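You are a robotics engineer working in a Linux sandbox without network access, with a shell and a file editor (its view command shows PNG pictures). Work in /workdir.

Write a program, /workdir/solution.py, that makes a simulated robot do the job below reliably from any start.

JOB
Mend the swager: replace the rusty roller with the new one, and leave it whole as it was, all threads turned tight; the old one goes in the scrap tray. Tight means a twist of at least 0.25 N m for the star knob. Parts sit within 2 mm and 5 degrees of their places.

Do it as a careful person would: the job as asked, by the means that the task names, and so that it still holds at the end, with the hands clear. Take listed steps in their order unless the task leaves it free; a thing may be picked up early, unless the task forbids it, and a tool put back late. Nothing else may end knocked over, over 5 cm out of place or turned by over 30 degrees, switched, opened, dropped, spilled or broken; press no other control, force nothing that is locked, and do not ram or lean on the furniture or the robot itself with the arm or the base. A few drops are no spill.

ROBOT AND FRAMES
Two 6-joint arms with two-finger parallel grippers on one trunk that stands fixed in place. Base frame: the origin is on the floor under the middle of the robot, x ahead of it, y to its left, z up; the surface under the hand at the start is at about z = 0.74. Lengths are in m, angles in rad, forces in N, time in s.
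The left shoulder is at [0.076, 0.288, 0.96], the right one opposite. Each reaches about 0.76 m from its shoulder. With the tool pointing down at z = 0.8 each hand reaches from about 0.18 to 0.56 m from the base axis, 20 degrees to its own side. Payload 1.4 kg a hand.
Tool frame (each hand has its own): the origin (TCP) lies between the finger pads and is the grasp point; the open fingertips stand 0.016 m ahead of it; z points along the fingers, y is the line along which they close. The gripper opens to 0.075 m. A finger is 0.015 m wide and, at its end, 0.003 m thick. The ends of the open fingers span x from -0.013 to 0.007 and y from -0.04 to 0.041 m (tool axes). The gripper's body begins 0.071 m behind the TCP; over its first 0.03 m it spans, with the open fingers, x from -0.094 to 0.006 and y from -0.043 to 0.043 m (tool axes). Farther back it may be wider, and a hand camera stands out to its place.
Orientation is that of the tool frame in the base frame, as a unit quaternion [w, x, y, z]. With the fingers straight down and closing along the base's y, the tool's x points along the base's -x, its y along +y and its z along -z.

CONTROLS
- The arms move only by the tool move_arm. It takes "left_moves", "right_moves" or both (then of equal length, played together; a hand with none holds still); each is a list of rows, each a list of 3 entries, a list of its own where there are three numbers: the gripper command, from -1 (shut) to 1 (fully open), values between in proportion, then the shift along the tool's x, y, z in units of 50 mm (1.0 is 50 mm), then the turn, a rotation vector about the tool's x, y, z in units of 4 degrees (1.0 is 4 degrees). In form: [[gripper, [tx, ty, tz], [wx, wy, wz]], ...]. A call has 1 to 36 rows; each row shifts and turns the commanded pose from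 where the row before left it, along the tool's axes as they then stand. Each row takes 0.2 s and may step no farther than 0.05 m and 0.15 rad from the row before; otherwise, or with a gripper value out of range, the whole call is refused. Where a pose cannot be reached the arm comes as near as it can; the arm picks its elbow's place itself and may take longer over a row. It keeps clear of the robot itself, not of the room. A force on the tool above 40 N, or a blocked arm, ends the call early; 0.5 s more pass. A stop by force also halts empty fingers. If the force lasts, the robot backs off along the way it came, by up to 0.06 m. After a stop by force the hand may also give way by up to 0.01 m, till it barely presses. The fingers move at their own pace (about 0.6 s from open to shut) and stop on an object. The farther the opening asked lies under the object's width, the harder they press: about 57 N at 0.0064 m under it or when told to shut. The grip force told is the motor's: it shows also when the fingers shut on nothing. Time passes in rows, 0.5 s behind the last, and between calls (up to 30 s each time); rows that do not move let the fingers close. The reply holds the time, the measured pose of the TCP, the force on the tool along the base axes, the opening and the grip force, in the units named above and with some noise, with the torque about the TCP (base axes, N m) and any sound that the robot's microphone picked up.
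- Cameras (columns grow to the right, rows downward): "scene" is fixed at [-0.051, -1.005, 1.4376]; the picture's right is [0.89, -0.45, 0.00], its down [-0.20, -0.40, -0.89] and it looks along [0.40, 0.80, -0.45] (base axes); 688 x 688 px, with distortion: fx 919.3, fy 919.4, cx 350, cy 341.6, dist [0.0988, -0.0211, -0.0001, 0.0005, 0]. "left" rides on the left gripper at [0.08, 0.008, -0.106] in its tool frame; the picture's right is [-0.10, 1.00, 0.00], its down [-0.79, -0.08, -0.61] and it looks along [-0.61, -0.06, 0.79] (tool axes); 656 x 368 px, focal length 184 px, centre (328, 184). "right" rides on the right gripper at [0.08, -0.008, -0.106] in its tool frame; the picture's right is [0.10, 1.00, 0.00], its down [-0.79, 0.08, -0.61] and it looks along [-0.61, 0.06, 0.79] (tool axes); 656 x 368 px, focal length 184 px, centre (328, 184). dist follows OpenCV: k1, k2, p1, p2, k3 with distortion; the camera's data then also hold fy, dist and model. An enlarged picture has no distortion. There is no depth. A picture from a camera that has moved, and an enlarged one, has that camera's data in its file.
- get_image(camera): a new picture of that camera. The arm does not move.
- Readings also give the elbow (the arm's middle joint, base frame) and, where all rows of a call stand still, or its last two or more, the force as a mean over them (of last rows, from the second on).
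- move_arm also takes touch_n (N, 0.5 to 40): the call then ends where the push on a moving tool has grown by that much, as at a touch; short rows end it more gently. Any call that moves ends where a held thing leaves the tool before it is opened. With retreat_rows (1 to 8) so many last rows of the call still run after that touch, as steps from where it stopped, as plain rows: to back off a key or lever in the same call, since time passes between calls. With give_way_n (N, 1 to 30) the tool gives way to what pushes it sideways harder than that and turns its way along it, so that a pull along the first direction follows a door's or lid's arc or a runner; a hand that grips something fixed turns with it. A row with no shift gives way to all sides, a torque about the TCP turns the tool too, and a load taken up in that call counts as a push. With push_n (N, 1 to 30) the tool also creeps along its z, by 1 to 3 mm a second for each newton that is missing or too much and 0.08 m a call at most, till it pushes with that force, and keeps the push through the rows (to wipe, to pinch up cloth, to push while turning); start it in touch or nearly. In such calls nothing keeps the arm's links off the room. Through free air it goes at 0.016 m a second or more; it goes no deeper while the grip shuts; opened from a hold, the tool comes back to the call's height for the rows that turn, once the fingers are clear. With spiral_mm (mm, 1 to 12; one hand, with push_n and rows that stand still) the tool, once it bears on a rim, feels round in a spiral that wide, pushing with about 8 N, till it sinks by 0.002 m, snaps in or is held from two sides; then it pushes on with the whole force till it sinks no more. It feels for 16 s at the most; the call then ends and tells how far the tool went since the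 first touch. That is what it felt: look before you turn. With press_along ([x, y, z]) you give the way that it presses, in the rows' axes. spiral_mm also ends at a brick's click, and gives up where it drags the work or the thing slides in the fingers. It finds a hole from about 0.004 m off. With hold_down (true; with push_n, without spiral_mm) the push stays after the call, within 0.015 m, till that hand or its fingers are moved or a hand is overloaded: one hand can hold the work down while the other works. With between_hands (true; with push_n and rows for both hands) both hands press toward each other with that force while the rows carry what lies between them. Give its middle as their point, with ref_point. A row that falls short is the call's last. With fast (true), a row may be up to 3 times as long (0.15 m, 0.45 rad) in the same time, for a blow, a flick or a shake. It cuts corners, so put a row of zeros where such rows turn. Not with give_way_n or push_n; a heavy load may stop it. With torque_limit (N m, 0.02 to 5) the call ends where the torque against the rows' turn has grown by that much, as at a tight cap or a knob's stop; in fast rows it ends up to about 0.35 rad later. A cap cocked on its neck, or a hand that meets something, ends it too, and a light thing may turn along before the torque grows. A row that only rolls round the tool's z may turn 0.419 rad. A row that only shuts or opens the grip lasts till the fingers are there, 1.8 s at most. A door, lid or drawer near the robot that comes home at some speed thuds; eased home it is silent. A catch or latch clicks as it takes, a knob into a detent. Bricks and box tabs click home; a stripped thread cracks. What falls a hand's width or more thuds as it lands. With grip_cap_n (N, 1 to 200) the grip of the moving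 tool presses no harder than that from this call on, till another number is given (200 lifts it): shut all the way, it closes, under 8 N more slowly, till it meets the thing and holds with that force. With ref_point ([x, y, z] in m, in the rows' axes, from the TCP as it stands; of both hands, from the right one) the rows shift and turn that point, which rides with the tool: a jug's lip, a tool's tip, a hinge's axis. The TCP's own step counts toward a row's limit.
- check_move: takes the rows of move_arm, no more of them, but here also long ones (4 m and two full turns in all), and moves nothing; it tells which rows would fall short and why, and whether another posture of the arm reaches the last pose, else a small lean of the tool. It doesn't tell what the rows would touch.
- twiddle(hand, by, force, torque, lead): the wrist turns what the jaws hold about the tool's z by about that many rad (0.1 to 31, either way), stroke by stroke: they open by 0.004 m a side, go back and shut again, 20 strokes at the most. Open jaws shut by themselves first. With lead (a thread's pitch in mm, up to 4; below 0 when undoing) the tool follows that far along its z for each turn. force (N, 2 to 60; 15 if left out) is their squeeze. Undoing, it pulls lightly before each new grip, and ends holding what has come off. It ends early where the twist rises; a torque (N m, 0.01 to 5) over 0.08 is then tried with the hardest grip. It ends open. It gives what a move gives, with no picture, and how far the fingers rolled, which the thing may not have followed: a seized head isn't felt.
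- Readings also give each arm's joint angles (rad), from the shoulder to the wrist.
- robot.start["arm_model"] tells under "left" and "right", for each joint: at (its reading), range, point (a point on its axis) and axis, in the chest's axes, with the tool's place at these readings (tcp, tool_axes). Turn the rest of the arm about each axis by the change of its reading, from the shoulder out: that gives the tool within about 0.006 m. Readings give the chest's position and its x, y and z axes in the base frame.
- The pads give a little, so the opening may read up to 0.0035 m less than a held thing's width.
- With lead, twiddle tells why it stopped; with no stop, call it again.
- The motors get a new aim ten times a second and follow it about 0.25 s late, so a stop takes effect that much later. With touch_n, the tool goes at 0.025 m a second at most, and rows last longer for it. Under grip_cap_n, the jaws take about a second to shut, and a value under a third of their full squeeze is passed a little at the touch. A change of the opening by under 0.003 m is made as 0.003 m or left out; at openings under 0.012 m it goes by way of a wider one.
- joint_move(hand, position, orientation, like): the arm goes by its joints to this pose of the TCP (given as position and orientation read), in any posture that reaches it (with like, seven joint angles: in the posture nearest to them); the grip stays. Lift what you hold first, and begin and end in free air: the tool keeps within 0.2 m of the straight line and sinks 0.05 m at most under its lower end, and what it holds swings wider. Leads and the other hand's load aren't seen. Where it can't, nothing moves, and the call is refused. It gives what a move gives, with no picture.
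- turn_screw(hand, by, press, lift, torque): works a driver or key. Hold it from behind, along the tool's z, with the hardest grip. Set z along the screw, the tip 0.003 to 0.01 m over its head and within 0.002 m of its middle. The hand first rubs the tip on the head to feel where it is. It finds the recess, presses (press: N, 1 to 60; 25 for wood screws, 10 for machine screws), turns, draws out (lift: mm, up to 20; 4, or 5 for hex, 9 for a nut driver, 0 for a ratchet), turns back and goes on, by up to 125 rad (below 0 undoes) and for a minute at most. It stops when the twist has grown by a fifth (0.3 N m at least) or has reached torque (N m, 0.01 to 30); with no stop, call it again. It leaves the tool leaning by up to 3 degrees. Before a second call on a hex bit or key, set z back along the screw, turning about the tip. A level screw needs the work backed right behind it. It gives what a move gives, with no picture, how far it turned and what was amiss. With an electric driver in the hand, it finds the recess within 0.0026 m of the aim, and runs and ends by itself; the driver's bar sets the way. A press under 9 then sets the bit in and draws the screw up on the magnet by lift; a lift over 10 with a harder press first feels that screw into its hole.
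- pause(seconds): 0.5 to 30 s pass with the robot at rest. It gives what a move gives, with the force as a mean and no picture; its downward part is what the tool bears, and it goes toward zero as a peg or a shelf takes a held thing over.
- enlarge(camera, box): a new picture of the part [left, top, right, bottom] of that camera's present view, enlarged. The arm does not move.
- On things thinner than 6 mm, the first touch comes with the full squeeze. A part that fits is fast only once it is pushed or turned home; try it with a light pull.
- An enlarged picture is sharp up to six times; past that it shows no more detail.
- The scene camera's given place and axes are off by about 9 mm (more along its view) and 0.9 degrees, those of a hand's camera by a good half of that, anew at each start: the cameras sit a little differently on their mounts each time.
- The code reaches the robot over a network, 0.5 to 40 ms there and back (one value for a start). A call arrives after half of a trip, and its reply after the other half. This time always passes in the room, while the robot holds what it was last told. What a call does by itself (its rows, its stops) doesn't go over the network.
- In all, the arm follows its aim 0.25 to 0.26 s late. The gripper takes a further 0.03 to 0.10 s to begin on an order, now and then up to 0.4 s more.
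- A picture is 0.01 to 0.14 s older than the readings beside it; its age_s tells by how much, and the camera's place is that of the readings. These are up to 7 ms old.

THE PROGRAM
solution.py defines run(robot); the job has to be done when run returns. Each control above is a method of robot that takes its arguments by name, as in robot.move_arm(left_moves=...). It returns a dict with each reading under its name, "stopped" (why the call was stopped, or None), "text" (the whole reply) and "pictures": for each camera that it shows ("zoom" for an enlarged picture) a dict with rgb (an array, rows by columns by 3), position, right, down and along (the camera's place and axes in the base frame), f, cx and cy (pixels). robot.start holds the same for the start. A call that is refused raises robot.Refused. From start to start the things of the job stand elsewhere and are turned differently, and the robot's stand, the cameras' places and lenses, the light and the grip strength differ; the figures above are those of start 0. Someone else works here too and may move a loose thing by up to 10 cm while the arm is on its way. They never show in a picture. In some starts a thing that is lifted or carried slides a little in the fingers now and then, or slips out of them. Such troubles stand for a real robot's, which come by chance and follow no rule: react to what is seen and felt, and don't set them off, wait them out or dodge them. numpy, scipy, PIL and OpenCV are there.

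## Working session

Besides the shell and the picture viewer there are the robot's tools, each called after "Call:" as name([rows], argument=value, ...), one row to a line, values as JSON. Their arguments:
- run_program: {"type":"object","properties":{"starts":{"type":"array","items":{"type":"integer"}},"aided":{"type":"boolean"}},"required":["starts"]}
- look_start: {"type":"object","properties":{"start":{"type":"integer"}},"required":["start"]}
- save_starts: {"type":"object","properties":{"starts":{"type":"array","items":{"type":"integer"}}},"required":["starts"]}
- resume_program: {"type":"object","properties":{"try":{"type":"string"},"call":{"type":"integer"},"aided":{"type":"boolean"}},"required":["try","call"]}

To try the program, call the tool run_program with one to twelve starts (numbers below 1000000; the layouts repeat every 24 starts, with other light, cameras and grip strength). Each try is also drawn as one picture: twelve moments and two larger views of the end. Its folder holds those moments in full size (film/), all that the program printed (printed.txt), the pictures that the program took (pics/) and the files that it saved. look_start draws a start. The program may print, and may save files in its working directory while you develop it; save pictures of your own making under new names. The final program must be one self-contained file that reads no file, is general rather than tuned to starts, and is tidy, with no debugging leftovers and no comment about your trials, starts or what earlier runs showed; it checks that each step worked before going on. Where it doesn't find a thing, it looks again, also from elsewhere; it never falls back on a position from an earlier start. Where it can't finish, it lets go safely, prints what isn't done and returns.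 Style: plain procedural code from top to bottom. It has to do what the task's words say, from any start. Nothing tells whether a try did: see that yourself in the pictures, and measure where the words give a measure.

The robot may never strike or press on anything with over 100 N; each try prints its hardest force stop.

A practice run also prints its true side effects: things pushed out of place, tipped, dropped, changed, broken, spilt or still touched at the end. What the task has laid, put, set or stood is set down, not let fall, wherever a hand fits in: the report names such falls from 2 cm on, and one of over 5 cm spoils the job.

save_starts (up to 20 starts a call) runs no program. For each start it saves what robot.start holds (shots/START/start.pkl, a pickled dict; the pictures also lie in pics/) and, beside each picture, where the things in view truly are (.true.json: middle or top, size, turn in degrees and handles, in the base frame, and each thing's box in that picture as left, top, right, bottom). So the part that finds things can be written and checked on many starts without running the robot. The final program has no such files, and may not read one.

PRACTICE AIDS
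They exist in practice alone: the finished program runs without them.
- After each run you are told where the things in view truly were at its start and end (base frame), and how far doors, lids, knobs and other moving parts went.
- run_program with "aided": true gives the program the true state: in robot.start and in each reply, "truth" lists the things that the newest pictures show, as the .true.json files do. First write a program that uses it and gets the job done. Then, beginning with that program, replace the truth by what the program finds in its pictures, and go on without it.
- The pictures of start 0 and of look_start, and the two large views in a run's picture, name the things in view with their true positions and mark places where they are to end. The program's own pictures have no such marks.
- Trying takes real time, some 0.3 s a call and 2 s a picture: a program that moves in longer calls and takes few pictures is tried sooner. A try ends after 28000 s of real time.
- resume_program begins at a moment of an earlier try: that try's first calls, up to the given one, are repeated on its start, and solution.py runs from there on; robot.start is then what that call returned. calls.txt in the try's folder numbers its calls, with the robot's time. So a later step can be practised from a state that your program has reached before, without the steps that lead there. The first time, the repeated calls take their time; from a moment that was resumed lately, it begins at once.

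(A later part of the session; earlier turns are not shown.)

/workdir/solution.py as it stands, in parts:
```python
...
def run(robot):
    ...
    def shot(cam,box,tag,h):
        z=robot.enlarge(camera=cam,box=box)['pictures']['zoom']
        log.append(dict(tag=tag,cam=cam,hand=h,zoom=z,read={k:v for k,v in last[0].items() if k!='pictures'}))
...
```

```bash
mkdir -p /workdir/src; cd /workdir/src; cat > 10_head.py <<'E'
"""Mend the swager: strip it down to the rusty roller, swap the roller, build it up again.

The hand cameras measure everything by fitting the outlines of known shapes to their pictures.
All places are kept in the swager's frame: origin on the bench under the middle post, x away
from the robot, y to the left, z up. Poses are 4 x 4 matrices; lengths are in metres, except
in the descriptions of shapes, which are in millimetres.
"""
import cv2
import numpy as np
from scipy.spatial import ConvexHull

BENCH_HEIGHT = 0.74
JOINTS = [0, 1, 3, 4, 5, 6]
FULL_OPENING = 0.075
FINGERTIP = np.array([-0.001, 0.0, 0.016])

arms = {}
things = {}


class Trouble(Exception):
    """A step that did not work."""


# ---------------------------------------------------------------- poses

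def turn(vector):
    return cv2.Rodrigues(np.array(vector, float))[0]


def pose(place=(0, 0, 0), axes=np.eye(3)):
    result = np.eye(4)
    result[:3, :3], result[:3, 3] = axes, place
    return result


def twist(six):
    return pose(six[:3], turn(six[3:]))


def yawed(place, yaw):
    return pose(place, turn([0, 0, yaw]))


def inverse(a):
    return pose(-a[:3, :3].T @ a[:3, 3], a[:3, :3].T)


def apply(a, points):
    return np.asarray(points) @ a[:3, :3].T + a[:3, 3]


def gap(a, b):
    """The shift and the rotation vector that lead from pose a to pose b."""
    return np.r_[b[:3, 3] - a[:3, 3], cv2.Rodrigues(b[:3, :3] @ a[:3, :3].T)[0].ravel()]


def moved(a, six):
    return pose(a[:3, 3] + six[:3], turn(six[3:]) @ a[:3, :3])


def raised(a, height):
    return pose(a[:3, 3] + [0, 0, height], a[:3, :3])


def heading(vector):
    return np.arctan2(vector[1], vector[0])


def wrapped(angle, period=2 * np.pi):
    return (angle + period / 2) % period - period / 2


def squared_up(axes):
    u, _, v = np.linalg.svd(axes)
    return u @ v


E
cat > 20_shapes.py <<'E'
# ---------------------------------------------------------------- shapes

# Ranges of log(red / green), log(green / blue) and brightness, all relative to the bare bench.
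COLOURS = {
    "bench": [(-0.07, 0.06), (-0.08, 0.06), (0.45, 1.5)],
    "steel": [(-0.15, 0.15), (-0.2, 0.2), (0.5, 9.0)],
    "white": [(-0.04, 0.14), (-0.04, 0.18), (0.55, 9.0)],
    "black": [(-0.3, 0.25), (-0.3, 0.3), (0.0, 0.45)],
    "blue": [(-0.9, -0.1), (-0.8, -0.14), (0.24, 9.0)],
    "yellow": [(-0.05, 0.45), (0.4, 4.0), (0.25, 9.0)],
    "orange": [(0.4, 1.1), (0.35, 4.0), (0.2, 9.0)],
    "rust": [(0.18, 0.6), (0.05, 0.45), (0.2, 9.0)],
    "red": [(0.55, 3.0), (-0.25, 0.4), (0.25, 9.0)],
}
HUES = list(COLOURS)
RANGES = np.array(list(COLOURS.values()), np.float32)


def solid(corners, colour):
    """The convex hull of some corners, with what is needed to draw its outline."""
    corners = np.array(corners, float) / 1000
    hull = ConvexHull(corners)
    face, k = np.divmod(np.arange(hull.simplices.size), 3)
    other = hull.neighbors[face, k]
    bend = (hull.equations[face, :3] * hull.equations[other, :3]).sum(1)
    keep = (face < other) & (bend < 0.99999)
    face, k, other = face[keep], k[keep], other[keep]
    middle = corners.mean(0)
    return {"corners": corners, "colour": HUES.index(colour), "middle": middle,
            "radius": np.linalg.norm(corners - middle, axis=1).max(),
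            "edges": np.c_[hull.simplices[face, (k + 1) % 3], hull.simplices[face, (k + 2) % 3]],
            "sides": hull.equations[np.c_[face, other]],
            "planes": np.unique(hull.equations.round(7), axis=0)}


def lathe(profile, y=0):
    angles = np.arange(48) * np.pi / 24
    return [(r * np.cos(a), y + r * np.sin(a), z) for r, z in profile for a in angles]


def drum(radius, low, high, bevel=0.0, y=0):
    return lathe([(radius - bevel, low), (radius, low + bevel),
                  (radius, high - bevel), (radius - bevel, high)], y)


def mirrored(corners):
    return [(i * x, j * y, z) for x, y, z in corners for i in (1, -1) for j in (1, -1)]


def box(xs, ys, zs):
    return [(x, y, z) for x in xs for y in ys for z in zs]


def roller_shape(colour):
    return [solid(drum(25.95, 0, 24, 1.0), colour), solid(drum(13.5, -0.05, 24.05), "steel")]


def knob_shape():
    lobes = np.array(mirrored([(x, y - bevel, z) for z, bevel in ((14.5, 0), (25.5, 0), (28.5, 2.7))
                               for x, y in ((0.3, 23.8), (2.5, 23.4), (9.7, 16.8))]))
    return [solid(lobes @ turn([0, 0, np.pi / 2 + k * np.pi / 3]).T, "red") for k in range(3)] + [
        solid(drum(11.8, 0, 14.5), "steel")]


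def finger_shape(sign):
    tip = box((3.5, -6.6), (0, 1.8), [16]) + box([6.3], (0, 1.8), [12.8])
    knee = box([6.3], (0, 6.3), [-13.4]) + box([-18], (0, 5), [4])
    root = [(6.3, 2.5, -42), (6.6, 17.8, -42), (-58.5, 2.5, -42), (-58.5, 12, -42)]
    heel = box((6.5, -70), (3, 20), [-53])
    return [solid(np.array(corners) * [1, sign, 1], "black")
            for corners in (tip + knee, knee + root, root + heel)]


def base_shape():
    plate = mirrored([(55.7, 40.3, 9.5), (29.7, 111.8, 9.5), (55.7, 40.3, 28.6), (29.7, 111.8, 28.6),
                      (54.5, 40.1, 8.3), (28.8, 110.6, 8.3), (54.5, 40.1, 29.8), (28.8, 110.6, 29.8)])
    shape = [solid(plate, "blue"), solid(box((-56.8, -50), (-32, 32), (12, 27.3)), "white"),
             solid(mirrored([(29, 137, 0), (29, 137, 6)]), "steel"),
             solid(drum(8, 30, 96), "steel"), solid(drum(4, 90, 122), "steel")]
    return shape + [solid(lathe([(6, 30), (6, 107), (3.8, 112)], y), "steel") for y in (78, -78)]


SHAPES = {
    "base": base_shape(),
    "black roller": roller_shape("black"),
    "rusty roller": roller_shape("rust"),
    "new roller": roller_shape("yellow"),
    "disc": [solid(drum(50.4, 0.5, 25.5), "white"), solid(drum(55.9, 25.4, 28.6), "white"),
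             solid(drum(18, 28, 43), "white")],
    "spacer": [solid(drum(15.8, 0, 14), "black")],
    "collar": [solid(drum(11.85, 0, 33), "orange")],
    "far collar": [solid(drum(11.85, 0, 33), "orange")],
    "bar": [solid(mirrored([(95.95, 15.9, 0.2), (95.95, 15.9, 9.9)]), "yellow")],
    "knob": knob_shape(),
    "tray": [solid(mirrored([(x, y, z) for x, y in ((85, 58), (82, 67), (73, 70)) for z in (0, 25)]), "red")],
    "finger+": finger_shape(1),
    "finger-": finger_shape(-1),
    "palm": [solid(box((10, -94), (-55, 55), (-53, -75)), "black")],
}
GRIPPER = ("finger+", "finger-", "palm")

E
cat > 30_arm.py <<'E'
# ---------------------------------------------------------------- the arms

# An arm's errors: the pose of the robot's base (6), joint offsets (6), each joint's give under
# the hand's weight (6), and a remainder (6) that holds only near the posture last seen.
ERROR_SPREAD = np.array([0.05, 0.05, 0.004, 0.002, 0.002, 0.05] + [0.035] * 6
                        + [0.001, 0.04, 0.04, 0.1, 0.1, 0.001] + [0.001] * 3 + [0.003] * 3)


def camera_pose(picture):
    return pose(picture["position"], squared_up(np.c_[picture["right"], picture["down"], picture["along"]]))


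def read_pose(reply, side):
    w, *v = reply[side + "_orientation"]
    axes = turn(np.array(v) / np.linalg.norm(v) * 2 * np.arctan2(np.linalg.norm(v), w))
    return pose(reply[side + "_position"], axes)


def new_arm(robot, side):
    model, chest = robot.start["arm_model"][side], np.array(robot.start["chest position"])
    axes = np.array(model["axis"])[JOINTS]
    mount = inverse(read_pose(robot.start, side)) @ camera_pose(robot.start["pictures"][side])
    arm = {"robot": robot, "side": side, "sign": 1 if side == "left" else -1,
           "zero": np.array(model["at"])[JOINTS], "range": np.array(model["range"])[JOINTS],
           "points": np.array(model["point"])[JOINTS] + chest,
           "axes": axes / np.linalg.norm(axes, axis=1)[:, None],
           "tool": pose(model["tcp"] + chest, squared_up(np.array(model["tool_axes"]).T)),
           "lens": robot.start["pictures"][side], "given mount": mount, "mount": mount,
           "errors": np.zeros(24), "doubt": np.diag(ERROR_SPREAD ** 2), "seen at": None,
           "opening": FULL_OPENING, "held": None, "grasp": None}
    arm["errors"][2] = -BENCH_HEIGHT
    take_readings(arm, robot.start)
    return arm


def chain(arm, joints):
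    """The tool's pose in the robot's frame at these joint angles, and its Jacobian."""
    rotation, shift, points, axes = np.eye(3), np.zeros(3), [], []
    for point, axis, angle in zip(arm["points"], arm["axes"], joints - arm["zero"]):
        points.append(rotation @ point + shift)
        axes.append(rotation @ axis)
        rotation = rotation @ turn(axis * angle)
        shift = points[-1] - rotation @ point
    tool = pose(shift, rotation) @ arm["tool"]
    return tool, np.hstack([np.cross(axes, tool[:3, 3] - points), axes]).T


def weight_levers(arm, joints):
    tool, jacobian = chain(arm, joints)
    return jacobian[2] + np.cross(jacobian[3:].T, tool[:3, :3] @ [-0.04, 0, -0.1])[:, 2]


def true_chain(arm, joints):
    """The tool's true pose in the swager's frame at these joint readings, and its Jacobian."""
    errors, base = arm["errors"], twist(arm["errors"][:6])
    tool, jacobian = chain(arm, joints + errors[6:12] + errors[12:18] * weight_levers(arm, joints))
    return moved(base @ tool, errors[18:]), np.kron(np.eye(2), base[:3, :3]) @ jacobian


def joints_for(arm, target, seed, model=true_chain):
    """The joint readings at which the tool has this pose; None if there are none."""
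    joints = np.array(seed, float)
    for _ in range(20):
        tool, jacobian = model(arm, joints)
        miss = gap(tool, target)
        if np.abs(miss).max() < 2e-5:
            return joints
        step = np.linalg.solve(jacobian.T @ jacobian + 1e-6 * np.eye(6), jacobian.T @ miss)
        joints = np.clip(joints + step / max(1, np.abs(step).max() / 0.4), *arm["range"].T)
    return None


def take_readings(arm, reply):
    side = arm["side"]
    joints = np.array(reply[side + "_joint angles"])[JOINTS]
    finer = joints_for(arm, read_pose(reply, side), joints, chain)
    arm["joints"] = joints if finer is None else finer
    arm["width"] = reply[side + "_width"]
    arm["force"] = np.array(reply[side + "_ft_force"])
    arm["torque"] = np.array(reply[side + "_ft_torque"])


def tool_pose(arm):
    return true_chain(arm, arm["joints"])[0]


def learn_errors(arm, tool, weight):
    """Kalman update of the arm's errors from a measured tool pose with this information matrix."""
    joints = arm["joints"]
    if arm["seen at"] is not None:
        kept = np.exp(-0.01 - np.linalg.norm(joints - arm["seen at"]) / 0.6)
        fade = np.r_[np.ones(18), np.full(6, kept)]
        arm["errors"] = arm["errors"] * fade
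        arm["doubt"] = arm["doubt"] * np.outer(fade, fade) + np.diag((1 - fade ** 2) * ERROR_SPREAD ** 2)
    before, firmness = arm["errors"].copy(), np.linalg.inv(arm["doubt"])
    for _ in range(4):
        expected, jacobian = true_chain(arm, joints)
        by_base = np.eye(6)
        by_base[:3, 3:] = np.cross(np.eye(3), expected[:3, 3] - arm["errors"][:3]).T
        slope = np.hstack([by_base, jacobian, jacobian * weight_levers(arm, joints), np.eye(6)])
        total = firmness + slope.T @ weight @ slope
        pull = slope.T @ weight @ gap(expected, tool) + firmness @ (before - arm["errors"])
        arm["errors"] = arm["errors"] + np.linalg.solve(total, pull)
    arm["doubt"], arm["seen at"] = np.linalg.inv(total), joints


def hand_pose(tip, yaw, tilt):
    """The tool's pose with the fingertips at tip, leaning forward by tilt along the heading yaw."""
    axes = turn([0, 0, yaw]) @ turn([0, -tilt, 0]) @ np.diag([-1.0, 1.0, -1.0])
    return pose(tip - axes @ FINGERTIP, axes)


def hand_angles(tool):
    """The fingertips' place, the yaw and the tilt of a tool pose."""
    return apply(tool, FINGERTIP), heading(tool[:3, 1]) - np.pi / 2, np.arctan2(-tool[2, 0], -tool[2, 2])


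def bearing(arm, place):
    """The heading from the arm's shoulder to a place."""
    return heading(place - apply(twist(arm["errors"][:6]), arm["points"][0]))


def still(arm, count=1):
    return [[2 * arm["opening"] / FULL_OPENING - 1, [0, 0, 0], [0, 0, 0]]] * count


def send(arm, rows, **options):
    """Plays rows; returns why they were stopped, if they were."""
    for first in range(0, len(rows), 36):
        reply = arm["robot"].move_arm(**{arm["side"] + "_moves": rows[first:first + 36]}, **options)
        take_readings(arm, reply)
        if reply["stopped"]:
            return reply["stopped"]
    return None


def rows_along(arm, path, start=None):
    """One row for each true pose of a path that sets out from the start pose or the present one."""
    joints = arm["joints"] if start is None else joints_for(arm, start, arm["joints"])
    rows = []
    for target in path:
        following = None if joints is None else joints_for(arm, target, joints)
        if following is None:
            raise Trouble("a pose is out of reach")
        step = gap(np.eye(4), inverse(chain(arm, joints)[0]) @ chain(arm, following)[0])
        rows.append([still(arm)[0][0], (step[:3] / 0.05).tolist(), (step[3:] / np.radians(4)).tolist()])
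        joints = following
    return rows


def line(start, end, stride=0.025):
    """Evenly spaced poses that take the fingertips along a straight line."""
    tip = pose(FINGERTIP)
    change = gap(start @ tip, end @ tip)
    count = int(max(np.linalg.norm(change[:3]) / stride, np.linalg.norm(change[3:]) / 0.11)) + 1
    return [moved(start @ tip, change * (k + 1) / count) @ inverse(tip) for k in range(count)]


def go(arm, target, stride=0.025, **options):
    return send(arm, rows_along(arm, line(tool_pose(arm), target, stride)) + still(arm), **options)


def settle(arm, target, tolerance=0.0006, tries=6):
    """Corrects the soft joints' lag in free air until the tool stands at the target."""
    for attempt in range(tries):
        miss = gap(tool_pose(arm) @ pose(FINGERTIP), target @ pose(FINGERTIP))
        if np.linalg.norm(miss[:3]) < tolerance and np.linalg.norm(miss[3:]) < 12 * tolerance:
            return None
        stopped = go(arm, moved(tool_pose(arm), gap(tool_pose(arm), target) * (1.0 if attempt < 2 else 0.7)))
        if stopped:
            return stopped
    return None


def set_fingers(arm, opening, **options):
    arm["opening"] = float(np.clip(opening, 0, FULL_OPENING))
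    return send(arm, still(arm, 2), **options)


E
cat > 40_vision.py <<'E'
# ---------------------------------------------------------------- seeing

def project(view, points):
    return points[..., :2] / points[..., 2:] * view["f"] + view["centre"]


def rays(view, pixels):
    return np.c_[(pixels - view["centre"]) / view["f"], np.ones(len(pixels))]


def solids_in(view):
    return [(name, piece, place) for name, place in view["poses"].items() for piece in SHAPES[name]]


def cast(solids, directions):
    """For each ray from the camera: the depth and the index (or -1) of the first solid it meets."""
    depth, first = np.full(len(directions), np.inf), np.full(len(directions), -1)
    lengths = (directions ** 2).sum(1)
    for index, (_, piece, place) in enumerate(solids):
        middle = apply(place, piece["middle"])
        near = np.nonzero(middle @ middle - (directions @ middle) ** 2 / lengths < piece["radius"] ** 2)[0]
        normals = piece["planes"][:, :3] @ place[:3, :3].T
        slant = directions[near] @ normals.T + 1e-12
        crossing = (normals @ place[:3, 3] - piece["planes"][:, 3]) / slant
        enter = np.where(slant < 0, crossing, -np.inf).max(1)
        hit = (enter < np.where(slant > 0, crossing, np.inf).min(1)) & (enter > 0) & (enter < depth[near])
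        depth[near[hit]], first[near[hit]] = enter[hit], index
    return depth, first


def sketch(view, step):
    """A coarse drawing of the expected view: its pixels, and the name and colour seen at each."""
    height, width = view["rgb"].shape[:2]
    pixels = np.dstack(np.meshgrid(np.arange(step // 2, width, step), np.arange(step // 2, height, step)))
    solids = solids_in(view)
    first = cast(solids, rays(view, pixels.reshape(-1, 2)))[1].reshape(pixels.shape[:2])
    return (pixels, np.array([name for name, _, _ in solids] + [""])[first],
            np.array([piece["colour"] for _, piece, _ in solids] + [0])[first])


def on_level(view, pixels, height):
    """Where the rays through these pixels meet a level plane."""
    directions = rays(view, pixels) @ view["eye"][:3, :3].T
    reach = (height - view["eye"][2, 3]) / np.minimum(directions[:, 2], -1e-3)
    return view["eye"][:3, 3] + directions * reach[:, None]


def likeness(features, colour):
    """How well pixels fit a colour, from 0 to 1."""
    inside = np.minimum(features - RANGES[colour, :, 0], RANGES[colour, :, 1] - features)
    return np.clip(inside / 0.1 + 0.5, 0, 1).min(-1)


def balance(view):
    """Expresses the picture's colours relative to the bare bench in it."""
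    smooth = cv2.GaussianBlur(view["rgb"].astype(np.float32), (0, 0), 0.8)
    pixels, names, _ = sketch(view, 8)
    samples = smooth[pixels[..., 1], pixels[..., 0]].reshape(-1, 3)
    grey = (np.ptp(samples, axis=1) < 0.25 * samples.max(1)) & (samples.max(1) > 30)
    near = np.linalg.norm(on_level(view, pixels.reshape(-1, 2), 0) - view["eye"][:3, 3], axis=1) < 0.45
    bench = grey & near & (names.ravel() == "")
    view["smooth"] = smooth / np.median(samples[bench if bench.sum() > 40 else grey], axis=0)
    red, green, blue = cv2.split(view["smooth"] + np.float32(0.04))
    view["features"] = np.dstack([np.log(red / green), np.log(green / blue),
                                  np.maximum(red, np.maximum(green, blue))])


def expect(view, arm):
    """Fills in where the camera should see each thing."""
    tool = inverse(arm["mount"])
    view["eye"] = tool_pose(arm) @ arm["mount"]
    view["poses"] = {name: inverse(view["eye"]) @ place for name, place in things.items()}
    view["poses"].update({"finger+": tool @ pose([0, arm["width"] / 2, 0]), "palm": tool,
                          "finger-": tool @ pose([0, -arm["width"] / 2, 0])})
    if arm["held"]:
        view["poses"][arm["held"]] = tool @ arm["grasp"]


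def photograph(arm, points=None, margin=12):
    """A picture from the hand's camera, enlarged to take in the given points."""
    lens = arm["lens"]
    size = np.array(lens["rgb"].shape[1::-1])
    if points is None:
        picture = arm["robot"].get_image(camera=arm["side"])["pictures"][arm["side"]]
    else:
        ahead = apply(inverse(tool_pose(arm) @ arm["mount"]), points)
        ahead[:, 2] = np.maximum(ahead[:, 2], 0.02)
        pixels = project({"f": lens["f"], "centre": [lens["cx"], lens["cy"]]}, ahead)
        low, high = np.clip(pixels.min(0) - margin, 0, size), np.clip(pixels.max(0) + margin, 0, size)
        span = size * np.clip(((high - low) / size).max(), 0.2, 0.99)
        corner = np.clip((low + high - span) / 2, 0, size - span)
        frame = [int(value) for value in np.r_[corner, corner + span]]
        picture = arm["robot"].enlarge(camera=arm["side"], box=frame)["pictures"]["zoom"]
    view = {"rgb": picture["rgb"], "f": picture["f"], "centre": np.array([picture["cx"], picture["cy"]]) - 0.5}
    expect(view, arm)
    balance(view)
    return view


def outline(view, names):
    """Points along the visible outlines of these things, with outward normals and colours."""
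    solids, size, found = solids_in(view), np.array(view["rgb"].shape[1::-1]), [np.zeros((0, 6))]
    for index, (name, piece, place) in enumerate(solids):
        if name not in names or HUES[piece["colour"]] == "steel":
            continue
        facing = piece["sides"] @ inverse(place)[:, 3] > 0
        ends = apply(place, piece["corners"])[piece["edges"][facing[:, 0] != facing[:, 1]]]
        ends = ends[(ends[:, :, 2] > 0.02).all(1)]
        lengths = np.linalg.norm(project(view, ends[:, 1]) - project(view, ends[:, 0]), axis=1)
        along = np.arange(2, lengths.sum(), 4.0)
        edge = np.searchsorted(np.cumsum(lengths), along)
        share = ((np.cumsum(lengths)[edge] - along) / lengths[edge])[:, None]
        first, second = ends[edge, 0], ends[edge, 1]
        share = share * second[:, 2:] / (share * second[:, 2:] + (1 - share) * first[:, 2:])
        across = np.cross(first, second)
        across *= -np.sign(across @ apply(place, piece["middle"]))[:, None]
        normals = across[:, :2] / np.linalg.norm(across[:, :2], axis=1)[:, None]
        found.append(np.c_[share * first + (1 - share) * second, normals, np.full(len(edge), index)])
    found = np.vstack(found)
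    pixels = project(view, found[:, :3])
    found = found[((pixels > 4) & (pixels < size - 5)).all(1)]
    pixels, normals, index = project(view, found[:, :3]), found[:, 3:5], found[:, 5].astype(int)
    colours = np.array([piece["colour"] for _, piece, _ in solids] + [0])
    inner = cast(solids, rays(view, pixels - 0.4 * normals))[1]
    depth, outer = cast(solids, rays(view, pixels + 2.0 * normals))
    seen = (inner == index) & (depth > found[:, 2] - 0.004) & (colours[inner] != colours[outer])
    return {"points": found[seen, :3], "pixels": pixels[seen], "normals": normals[seen],
            "names": np.array([name for name, _, _ in solids])[index[seen]],
            "inner": colours[inner[seen]], "outer": colours[outer[seen]]}


def find_edges(view, marks, reach):
    """For each outline point: the offset along its normal to the likeliest edge, and a rating."""
    offsets = np.arange(-reach - 4, reach + 5)
    spots = (marks["pixels"][:, None] + offsets[:, None] * marks["normals"][:, None]).astype(np.float32)
    profile = cv2.remap(view["smooth"], spots, None, cv2.INTER_CUBIC, borderMode=cv2.BORDER_REPLICATE)
    features = cv2.remap(view["features"], spots, None, cv2.INTER_NEAREST, borderMode=cv2.BORDER_REPLICATE)
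    inner, outer = (likeness(features, marks[side][:, None]) for side in ("inner", "outer"))
    slope = np.linalg.norm(profile[:, 5:-2] - profile[:, 3:-4], axis=2)
    slope = np.c_[np.linalg.norm(profile[:, 4] - profile[:, 2], axis=1), slope]
    before, here, after = slope[:, :-2], slope[:, 1:-1], slope[:, 2:]
    within = (inner[:, 1:-7] + inner[:, 2:-6]) / 2
    beyond = (inner[:, 6:-2] + inner[:, 7:-1]) / 2
    backdrop = (outer[:, 6:-2] + outer[:, 7:-1]) / 2
    change = within - beyond * (1 - 0.7 * backdrop)
    rating = ((here >= before) & (here > after)) * np.clip(change, 0, 1) * (0.5 + 0.5 * backdrop)
    rating = rating * here / (here + 0.12)
    best = (rating * np.exp(-(offsets[4:-4] / reach) ** 2)).argmax(1)
    before, here, after, rating = (values[np.arange(len(best)), best] for values in (before, here, after, rating))
    fraction = 0.5 * (before - after) / np.minimum(before - 2 * here + after, -1e-6)
    return offsets[4 + best] + np.clip(fraction, -0.5, 0.5), rating


def fit(view, groups, reaches=(10, 6, 4, 3, 2)):
    """Moves things in the view until their outlines lie on the picture's edges.

    Each group is (names, spread): its things move together, in the axes of the first of them,
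    by about the spread (three shifts and three turns). Returns, for each name, the share of its
    outline that was found and that outline's length in points; and the information gained on
    the first group's pose.
    """
    names = {name for members, _ in groups for name in members}
    prior = 1 / np.concatenate([spread for _, spread in groups]) ** 2
    total = np.zeros(len(prior))
    for reach in reaches:
        marks = outline(view, names)
        if len(marks["points"]) < 8:
            return {name: (0.0, 0) for name in names}, np.zeros((6, 6))
        offsets, rating = find_edges(view, marks, reach)
        points, normals = marks["points"], marks["normals"]
        push = view["f"] / points[:, 2:] * np.c_[normals, -(normals * points[:, :2]).sum(1) / points[:, 2]]
        slope = []
        for members, _ in groups:
            frame = view["poses"][members[0]]
            both = np.c_[push @ frame[:3, :3], np.cross(points - frame[:3, 3], push) @ frame[:3, :3]]
            slope.append(both * np.isin(marks["names"], members)[:, None])
        slope, step = np.hstack(slope), np.zeros(len(prior))
        for width in (0.6, 0.4, 0.25, 0.25, 0.25):
            weight = rating / (1 + ((offsets - slope @ step) / (width * reach)) ** 2)
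            firmness = slope.T @ (slope * weight[:, None]) + np.diag(prior)
            step = np.linalg.solve(firmness, slope.T @ (weight * offsets) - prior * total)
        total += step
        for (members, _), six in zip(groups, step.reshape(-1, 6)):
            frame = view["poses"][members[0]]
            change = frame @ twist(six) @ inverse(frame)
            view["poses"].update({name: change @ view["poses"][name] for name in members})
    found = (rating > 0.1) & (np.abs(offsets - slope @ step) < 1.3)
    counts = {name: int((marks["names"] == name).sum()) for name in names}
    shares = {name: (found[marks["names"] == name].sum() / max(counts[name], 1), counts[name]) for name in names}
    return shares, np.linalg.inv(np.linalg.inv(firmness)[:6, :6]) - np.diag(prior[:6])


def slide_onto(view, names, span):
    """Shifts these things across the view, by up to span pixels, to where their colours are."""
    step = 6
    pixels, seen, colours = sketch(view, step)
    features, border, match = view["features"][pixels[..., 1], pixels[..., 0]], span // step + 1, 0
    for colour in np.unique(colours[np.isin(seen, names)]):
        if HUES[colour] not in ("steel", "white"):
            picture = np.pad(likeness(features, colour) - 0.3, border).astype(np.float32)
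            wanted = np.isin(seen, names) & (colours == colour)
            match = match + cv2.matchTemplate(picture, wanted.astype(np.float32), cv2.TM_CCORR)
    if np.ndim(match):
        shift = (np.array(np.unravel_index(match.argmax(), match.shape))[::-1] - border) * step
        depth = np.mean([apply(view["poses"][name], SHAPES[name][0]["middle"])[2] for name in names])
        change = pose(np.r_[shift * depth / view["f"], 0])
        view["poses"].update({name: change @ view["poses"][name] for name in names})


def overall(shares):
    return sum(share * count for share, count in shares.values()) / max(sum(n for _, n in shares.values()), 1)


def spread(across, up, tip, spin):
    """A spread for fit, from millimetres and degrees."""
    return np.r_[np.array([across, across, up]) / 1000, np.radians([tip, tip, spin])] + 1e-6


def corners_of(name, place):
    return apply(place, np.vstack([piece["corners"] for piece in SHAPES[name]]))


def patches(view, colour, smallest, unexplained=None):
    """The pixels of each patch of a colour, the largest first."""
    mask = likeness(view["features"], HUES.index(colour)) > 0.5
    if unexplained is not None:
        mask &= unexplained
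    mask = cv2.morphologyEx(mask.astype(np.uint8), cv2.MORPH_OPEN, np.ones((2, 2), np.uint8))
    _, labels, stats, _ = cv2.connectedComponentsWithStats(cv2.dilate(mask, np.ones((5, 5), np.uint8)))
    found = [np.argwhere((labels == k) & (mask > 0))[:, ::-1]
             for k in 1 + np.argsort(-stats[1:, cv2.CC_STAT_AREA])[:8]]
    return [pixels for pixels in found if len(pixels) >= smallest]


def long_axis(points):
    return heading(np.linalg.eigh(np.cov(points[:, :2].T))[1][:, 1])


E
cat > 50_survey.py <<'E'
# ---------------------------------------------------------------- getting the bearings

POST_SPACING = 0.078
mounted = {}


def seats(side):
    """Where the swager's parts sit when the rusty roller is on this side (+1 or -1)."""
    y = side * POST_SPACING
    return {"black roller": pose([0, -y, 0.040]), "far collar": pose([0, -y, 0.064]),
            "rusty roller": pose([0, y, 0.040]), "collar": pose([0, y, 0.064]),
            "disc": pose([0, 0, 0.040]), "spacer": pose([0, 0, 0.083]),
            "bar": yawed([0, 0, 0.0978], np.pi / 2), "knob": pose([0, 0, 0.1078])}


def robot_pose(arm, x, y, z, yaw, tilt):
    """A hand pose given in the robot's frame, mirrored for the right arm."""
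    return twist(arm["errors"][:6]) @ hand_pose(np.array([x, arm["sign"] * y, z]), arm["sign"] * yaw, tilt)


def calibrate_camera(arm):
    """Finds the camera's place on the hand from its view of the fingers."""
    for x, y in ((0.27, 0.30), (0.28, 0.38), (0.27, 0.22)):
        go(arm, robot_pose(arm, x, y, 0.92, 0.1, -0.1), 0.04)
        view = photograph(arm, apply(tool_pose(arm), [[0, -0.06, -0.02], [0, 0.06, -0.02], [0, 0, 0.03]]), 20)
        slide_onto(view, GRIPPER[:2], 70)
        tips = [((name,), np.array([1e-6, 2e-4, 1e-6, 1e-6, 1e-6, 1e-6])) for name in GRIPPER[:2]]
        view["poses"]["palm"] = view["poses"]["finger+"] @ pose([0, -arm["width"] / 2, 0])
        shares, _ = fit(view, [(GRIPPER[::-1], spread(8, 8, 0.25, 0.25))] + tips, (24, 16, 10, 6, 4, 3, 2))
        if min(shares[name][0] for name in GRIPPER[:2]) > 0.55:
            arm["mount"] = inverse(view["poses"]["palm"])
            return
    raise Trouble("the %s camera does not see its fingers" % arm["side"])


def sight_swager(arm, view, rough=False):
    """Measures the hand's true pose against the swager and corrects the arm's errors."""
    fixed = ["base"] + [name for name in mounted if name != "knob"]
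    groups = [(fixed, spread(30, 30, 6, 6) if rough else spread(4, 4, 1.5, 1.5))]
    groups += [([name], spread(0.25, 0.1, 0.05, 0.2)) for name in fixed[1:]]
    if rough:
        slide_onto(view, ["base"] + list(mounted), 60)
    shares, firmness = fit(view, groups, (20, 14, 10, 6, 4, 3, 2) if rough else (10, 6, 4, 3, 2))
    if overall(shares) < 0.55 or sum(count for _, count in shares.values()) < 40:
        expect(view, arm)
        return not rough and sight_swager(arm, view, True)
    tool = inverse(view["poses"]["base"]) @ inverse(arm["mount"])
    lever = -np.eye(6)
    lever[:3, 3:] = np.cross(np.eye(3), tool[:3, 3]).T
    blur = np.diag(spread(0.15, 0.15, 0.05, 0.05) ** 2)
    weight = 0.3 * lever.T @ firmness @ lever
    learn_errors(arm, tool, np.linalg.solve(np.eye(6) + weight @ blur, weight))
    expect(view, arm)
    return True


def swager_corners():
    return np.array(mirrored([(0.056, 0.04, 0.01), (0.03, 0.112, 0.01), (0.016, 0.096, 0.11), (0.02, 0.02, 0.135)]))


def find_swager(arm):
    """Finds the swager by its blue base and yellow bar, and ties the arm to the swager's frame."""
    for y, yaw in ((0.14, -0.35), (0.05, -0.6), (0.25, 0.0)):
        go(arm, robot_pose(arm, 0.29, y, 1.0, yaw, 0.3), 0.04)
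        known = dict(things)
        things.clear()
        view = photograph(arm)
        things.update(known)
        blue = [on_level(view, pixels, 0.025).mean(0) for pixels in patches(view, "blue", 150)]
        for pixels in patches(view, "yellow", 150):
            bar = on_level(view, pixels, 0.105)
            yaw = wrapped(long_axis(bar) - np.pi / 2, np.pi)
            along = bar[:, :2] @ [-np.sin(yaw), np.cos(yaw)]
            middle = np.median(bar, axis=0) + np.array([-np.sin(yaw), np.cos(yaw), 0]) * (
                np.percentile(along, [1, 99]).mean() - np.median(along))
            if np.ptp(along) < 0.13 or not any(np.linalg.norm((middle - b)[:2]) < 0.09 for b in blue):
                continue
            before = arm["errors"].copy()
            arm["errors"][:6] = gap(np.eye(4), inverse(yawed(middle * [1, 1, 0], yaw)) @ twist(before[:6]))
            if sight_swager(arm, photograph(arm, swager_corners(), 25), True):
                return
            arm["errors"] = before
        
    raise Trouble("the swager was not found")


E
cd /workdir; cat > dev/debug.py <<'E'

# ======== development only
import pickle, time, traceback
np.set_printoptions(precision=2, suppress=True, linewidth=200)
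DBG = dict(n=0, truth={}, S=None, clock=0, sight=[], views=[])
def mmdeg(six): return np.r_[six[:3]*1000, np.degrees(six[3:])].round(2)
class Spy:
    def __init__(s, r): s.r=r; s.start=r.start; s.Refused=r.Refused; s.note(r.start)
    def note(s, rep):
        for t in rep.get('truth', []):
            if 'centre' in t:
                n=t['name']
                if n=='bronze collar' and DBG['S'] is not None and abs(t['centre'][1]-DBG['S'][1]+.078)<.004 and abs(t['centre'][0]-DBG['S'][0])<.004: continue
                DBG['truth'][n]=t
                if n=='black roller' and DBG['S'] is None: DBG['S']=np.array(t['centre'])+[0,.078,-.052]
    def __getattr__(s, k):
        f=getattr(s.r,k)
        def g(**kw):
            rep=f(**kw); DBG['n']+=1; s.note(rep); DBG['clock']=rep.get('clock',DBG['clock']); DBG['last']=rep
            extra=[l for l in rep['text'].split('\n') if not l.startswith(('left','right','chest','clock')) and 'times; it has' not in l]
            if rep['stopped'] or (extra and k not in ('get_image','enlarge')): log('  !',k,{a:b for a,b in kw.items() if 'moves' not in a},rep['stopped'],extra)
            return rep
        return g
def log(*a): print(f"[{DBG['n']} {DBG['clock']:.0f}s]",*a)
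TN={'knob':'star knob','bar':'bridge bar','disc':'beading disc','spacer':'ring spacer','collar':'bronze collar','tray':'scrap tray'}
def truth(name):
    t=DBG['truth'].get(TN.get(name,name))
    return None if t is None or DBG['S'] is None else ((np.array(t['centre'])-DBG['S'])*1000).round(1).tolist()+[t['yaw'],t['tilt']]
_fit=fit
def fit(view, groups, *a, **k):
    p0={n:p.copy() for n,p in view['poses'].items()}
    res=_fit(view, groups, *a, **k); n0=groups[0][0][0]
    if DBG.get('verbose',1): log('   fit',n0,mmdeg(gap(np.eye(4),inverse(p0[n0])@view['poses'][n0])),'f%.0f'%view['f'],' '.join(f"{n.replace(' ','_')}:{s:.2f}/{c}" for n,(s,c) in res[0].items() if c))
    DBG['views'].append(dict(n=DBG['n'],rgb=view['rgb'],f=view['f'],centre=view['centre'],eye=view['eye'],before=p0,poses=dict(view['poses']),groups=groups,truth={n:truth(n) for n in SHAPES}))
    return res
_learn=learn_errors
def learn_errors(arm, tool, weight):
    e=gap(tool_pose(arm),tool); _learn(arm,tool,weight)
    DBG['sight'].append(dict(side=arm['side'],joints=arm['joints'].copy(),tool=tool,weight=weight,held=arm['held'],n=DBG['n']))
    if DBG.get('verbose',1): log('   sight',arm['side'],'innov',mmdeg(e),'left',mmdeg(gap(tool_pose(arm),tool)))
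_run=run
def run(robot):
    t=time.time()
    try: _run(Spy(robot))
    except Exception: traceback.print_exc(file=__import__('sys').stdout)
    imgs={}
    for v in DBG['views']: imgs[v['n']]=v.pop('rgb')
    pickle.dump(dict(views=DBG['views'],sight=DBG['sight'],S=DBG['S'],things=things,mounted=mounted,arms={h:{k:v for k,v in a.items() if k not in('robot','lens')} for h,a in arms.items()}),open('dbg.pkl','wb'))
    log('real time',round(time.time()-t))
E
cat > dev/x1.py <<'E'
def run(robot):
    for side in ("left","right"): arms[side]=new_arm(robot,side)
    mounted.update(seats(1)); things.update(mounted,base=np.eye(4))
    for arm in arms.values():
        t=tool_pose(arm); go(arm,raised(t,0.27-t[2,3]))
        calibrate_camera(arm); log('mount',mmdeg(gap(arm['given mount'],arm['mount'])))
    for side in ('right','left'):
        arm=arms[side]
        find_swager(arm); log('base',mmdeg(arm['errors'][:6]))
        b=bearing(arm,np.zeros(3))
        for tip,dy,tilt in [([-.03,0,.19],0,.35),([0,0,.155],.9,.4),([0,0,.155],-.9,.4),([0,.07,.13],0,.45),([-.08,.1,.1],0,.2),([-.1,.1,.05],0.3,.45),([0,0,.16],0,.3)]:
            T=hand_pose(np.array(tip)*[1,arm['sign'],1],b+dy*arm['sign'],tilt)
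            try:
                go(arm,raised(T,.17-tip[2])); go(arm,T); settle(arm,T); log('settled',mmdeg(gap(tool_pose(arm),T)))
                sight_swager(arm,photograph(arm,swager_corners()))
                go(arm,raised(T,.17-tip[2]))
            except Trouble as e: log(e)
        log(mmdeg(arm['errors'][:6]),np.degrees(arm['errors'][6:12]),arm['errors'][12:18])
        go(arm,robot_pose(arm,.27,.40,1.0,0,.1),.04)
E
cat > mk.sh <<'E'
#!/bin/bash
# mk.sh [experiment.py]: development build
cd /workdir; cat src/*.py $1 dev/debug.py > solution.py; python -c "import solution"
E
chmod +x mk.sh; ./mk.sh dev/x1.py
```

```text
(no output)
```

Call:
run_program(starts=[5,11], aided=true)

```text
start 5: the program ran to its end; ended at 154 s after 141 calls; force stops 0; side effects: none; picture: runs/007_start5/film.png
truly, at the start (base frame, m): new roller middle [0.552, 0.168, 0.752], turned -11.0 degrees; black roller middle [0.48, -0.078, 0.792], turned -90.0 degrees; beading disc middle [0.48, 0.0, 0.801], turned -90.0 degrees; ring spacer middle [0.48, 0.0, 0.83], turned -90.0 degrees; bronze collar middle [0.48, 0.078, 0.82], turned -90.0 degrees; bronze collar middle [0.48, -0.078, 0.82], turned -90.0 degrees; bridge bar middle [0.48, 0.0, 0.843], turned -90.0 degrees; star knob middle [0.48, 0.0, 0.862], turned -90.0 degrees; rusty roller middle [0.48, 0.078, 0.792], turned -90.0 degrees; scrap tray top [0.368, -0.271, 0.744], turned -102.0 degrees; scrap tray middle [0.368, -0.271, 0.752], turned -102.0 degrees
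truly, at the end (base frame, m): new roller middle [0.552, 0.168, 0.752], turned -11.0 degrees; black roller middle [0.48, -0.078, 0.792], turned -90.0 degrees; beading disc middle [0.48, 0.0, 0.801], turned -90.0 degrees; ring spacer middle [0.48, 0.0, 0.83], turned -90.0 degrees; bronze collar middle [0.48, 0.078, 0.82], turned -90.0 degrees; bronze collar middle [0.48, -0.078, 0.82], turned -90.0 degrees; bridge bar middle [0.48, 0.0, 0.843], turned -90.0 degrees; star knob middle [0.48, 0.0, 0.862], turned -90.0 degrees; rusty roller middle [0.48, 0.078, 0.792], turned -90.0 degrees; scrap tray top [0.368, -0.271, 0.744], turned -102.0 degrees; scrap tray middle [0.368, -0.271, 0.752], turned -102.0 degrees
 0.09]
[90 96s]    fit base [-4.56 -6.52  2.   -0.43  0.16 -0.01] f380 far_collar:0.93/15 rusty_roller:0.89/55 black_roller:0.91/23 spacer:0.77/13 base:0.96/117 bar:0.98/183 disc:0.98/94 collar:1.00/22
[90 96s]    sight left innov [ 3.99  4.99 -2.02  0.43 -0.16  0.01] left [-0.14 -0.27  0.04  0.1  -0.04  0.01]
[94 102s] settled [ 0.28  0.14 -0.4  -0.06  0.1  -0.01]
[95 102s]    fit base [-0.6   3.56 -0.33  0.13  0.3   0.09] f384 far_collar:0.78/27 rusty_roller:0.92/38 black_roller:0.80/51 spacer:0.84/19 base:0.91/161 bar:0.91/221 disc:0.97/114 collar:0.96/24
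[95 102s]    sight left innov [-0.3  -3.17  0.3  -0.13 -0.3  -0.09] left [-0.15 -0.21 -0.01  0.06 -0.07  0.01]
[104 114s] settled [-0.83  0.02 -2.38  0.06  0.05 -0.01]
[105 114s]    fit base [-0.61 -2.76 -0.52 -0.16 -0.42 -0.03] f352 rusty_roller:0.83/24 base:0.82/77 bar:0.97/143 disc:0.97/114
[105 114s]    sight left innov [1.86 2.27 0.53 0.16 0.42 0.03] left [ 0.59  0.06  0.04  0.02  0.24 -0.03]
[114 124s] settled [ 0.6  -0.09 -0.39 -0.01 -0.05 -0.1 ]
[115 124s]    fit base [ 1.22 -0.62 -0.33  0.02  0.14 -0.12] f322 far_collar:0.88/17 rusty_roller:0.86/59 black_roller:0.85/13 spacer:0.69/13 base:0.95/131 bar:0.99/124 disc:0.86/69 collar:0.93/28
[115 124s]    sight left innov [-1.73  0.66  0.28 -0.02 -0.14  0.12] left [-0.2   0.05  0.13  0.01 -0.06  0.05]
[120 130s] settled [-0.25 -0.17  0.35  0.01 -0.07  0.07]
[121 130s]    fit base [ 0.36  1.32 -0.45 -0.06  0.13 -0.08] f424 far_collar:0.50/2 rusty_roller:0.90/42 spacer:0.80/15 base:0.97/75 bar:1.00/46 disc:0.66/41 collar:0.91/32
[121 130s]    sight left innov [-0.76 -1.57  0.38  0.06 -0.13  0.08] left [-0.39 -0.29  0.12  0.08 -0.09  0.12]
[130 141s] settled [ 0.06  0.16  0.01 -0.14 -0.05  0.03]
[131 141s]    fit base [ 0.05 -0.27  0.68  0.29  0.11  0.42] f467 rusty_roller:0.71/65 base:0.86/149 disc:0.63/30 collar:0.95/21
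[131 141s]    sight left innov [ 0.59  1.38 -1.42 -0.29 -0.11 -0.42] left [ 0.73  0.59 -0.62 -0.17 -0.15 -0.32]
[138 149s] settled [ 0.14 -0.17  0.01  0.08 -0.18  0.24]
[139 149s]    fit base [-0.16 -0.07 -0.34 -0.16  0.05 -0.04] f356 far_collar:0.82/11 rusty_roller:0.89/55 black_roller:0.82/22 spacer:0.57/14 base:0.78/98 bar:1.00/198 disc:0.96/106 collar:0.95/22
[139 149s]    sight left innov [-0.01 -0.43  0.35  0.16 -0.05  0.04] left [-0.08 -0.12  0.03  0.05 -0.03 -0.  ]
[140 150s] [-489.76    0.32 -739.53    0.01   -0.01   -0.41] [-0.36 -0.94  0.66 -1.99  0.7  -2.01] [ 0.   -0.02 -0.01 -0.04 -0.1  -0.  ]
[141 154s] real time 113

start 11: the program ran to its end; ended at 9 s after 10 calls; force stops 0; side effects: none; picture: runs/007_start11/film.png
truly, at the start (base frame, m): new roller middle [0.552, -0.046, 0.752], turned 59.0 degrees; black roller middle [0.43, -0.078, 0.792], turned -90.0 degrees; beading disc middle [0.43, 0.0, 0.801], turned -90.0 degrees; ring spacer middle [0.43, 0.0, 0.83], turned -90.0 degrees; bronze collar middle [0.43, 0.078, 0.82], turned -90.0 degrees; bronze collar middle [0.43, -0.078, 0.82], turned -90.0 degrees; bridge bar middle [0.43, 0.0, 0.843], turned -90.0 degrees; star knob middle [0.43, 0.0, 0.862], turned -90.0 degrees; rusty roller middle [0.43, 0.078, 0.792], turned -90.0 degrees; scrap tray top [0.468, -0.307, 0.744], turned -108.0 degrees; scrap tray middle [0.468, -0.307, 0.752], turned -108.0 degrees
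truly, at the end (base frame, m): new roller middle [0.552, -0.046, 0.752], turned 59.0 degrees; black roller middle [0.43, -0.078, 0.792], turned -90.0 degrees; beading disc middle [0.43, 0.0, 0.801], turned -90.0 degrees; ring spacer middle [0.43, 0.0, 0.83], turned -90.0 degrees; bronze collar middle [0.43, 0.078, 0.82], turned -90.0 degrees; bronze collar middle [0.43, -0.078, 0.82], turned -90.0 degrees; bridge bar middle [0.43, 0.0, 0.843], turned -90.0 degrees; star knob middle [0.43, 0.0, 0.862], turned -90.0 degrees; rusty roller middle [0.43, 0.078, 0.792], turned -90.0 degrees; scrap tray top [0.468, -0.307, 0.744], turned -108.0 degrees; scrap tray middle [0.468, -0.307, 0.752], turned -108.0 degrees
[3 3s]    fit palm [-0.75 -0.5   7.38  0.46 -0.22 -0.01] f529 palm:0.00/78 finger+:0.91/115 finger-:0.92/113
[3 3s] mount [ 2.66  1.42 -5.83 -0.46  0.22  0.01]
[6 6s]    fit palm [ 5.41 -2.9  -6.91  1.56 -0.26 -0.79] f525 palm:0.25/77 finger+:0.25/117 finger-:0.20/121
[8 7s]    fit palm [ 5.81 -0.91 -7.67  0.28 -0.27 -0.14] f525 palm:0.41/76 finger+:0.30/118 finger-:0.28/119
[10 9s]    fit palm [ 2.51 -3.16 -5.46  0.06 -0.16 -0.13] f525 palm:0.47/75 finger+:0.33/120 finger-:0.31/118
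Traceback (most recent call last):
  File "solution.py", line 745, in run
    try: _run(Spy(robot))
         ~~~~^^^^^^^^^^^^
  File "solution.py", line 688, in run
    calibrate_camera(arm); log('mount',mmdeg(gap(arm['given mount'],arm['mount'])))
    ~~~~~~~~~~~~~~~~^^^^^
  File "solution.py", line 629, in calibrate_camera
    raise Trouble("the %s camera does not see its fingers" % arm["side"])
<run_path>.Trouble: the right camera does not see its fingers
[10 9s] real time 8
```

```bash
cd /workdir; ls; ls src dev runs; wc -l src/*.py dev/*.py; cat mk.sh
```

```text
dev
mk.sh
pics
runs
shots
solution.py
src
start0
dev:
cal0.py
cs.py
debug.py
e1.py
e2.py
e3.py
fin.py
fv.py
geo.py
geo2.py
kin.py
rect.py
st.py
v0.py
x1.py

runs:
003_start11
004_start11
005_start11
005_start5
006_start0
006_start12
006_start16
006_start17
006_start2
006_start22
006_start8
006_start9
007_start11
007_start5

src:
10_head.py
20_shapes.py
30_arm.py
40_vision.py
50_survey.py
   78 src/10_head.py
  101 src/20_shapes.py
  179 src/30_arm.py
  238 src/40_vision.py
   86 src/50_survey.py
   23 dev/cal0.py
   22 dev/cs.py
   49 dev/debug.py
   22 dev/e1.py
   28 dev/e2.py
   20 dev/e3.py
   52 dev/fin.py
   12 dev/fv.py
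   40 dev/geo.py
   61 dev/geo2.py
   45 dev/kin.py
   15 dev/rect.py
   24 dev/st.py
  125 dev/v0.py
   19 dev/x1.py
 1239 total
#!/bin/bash
# mk.sh [experiment.py]: development build
cd /workdir; cat src/*.py $1 dev/debug.py > solution.py; python -c "import solution"
```

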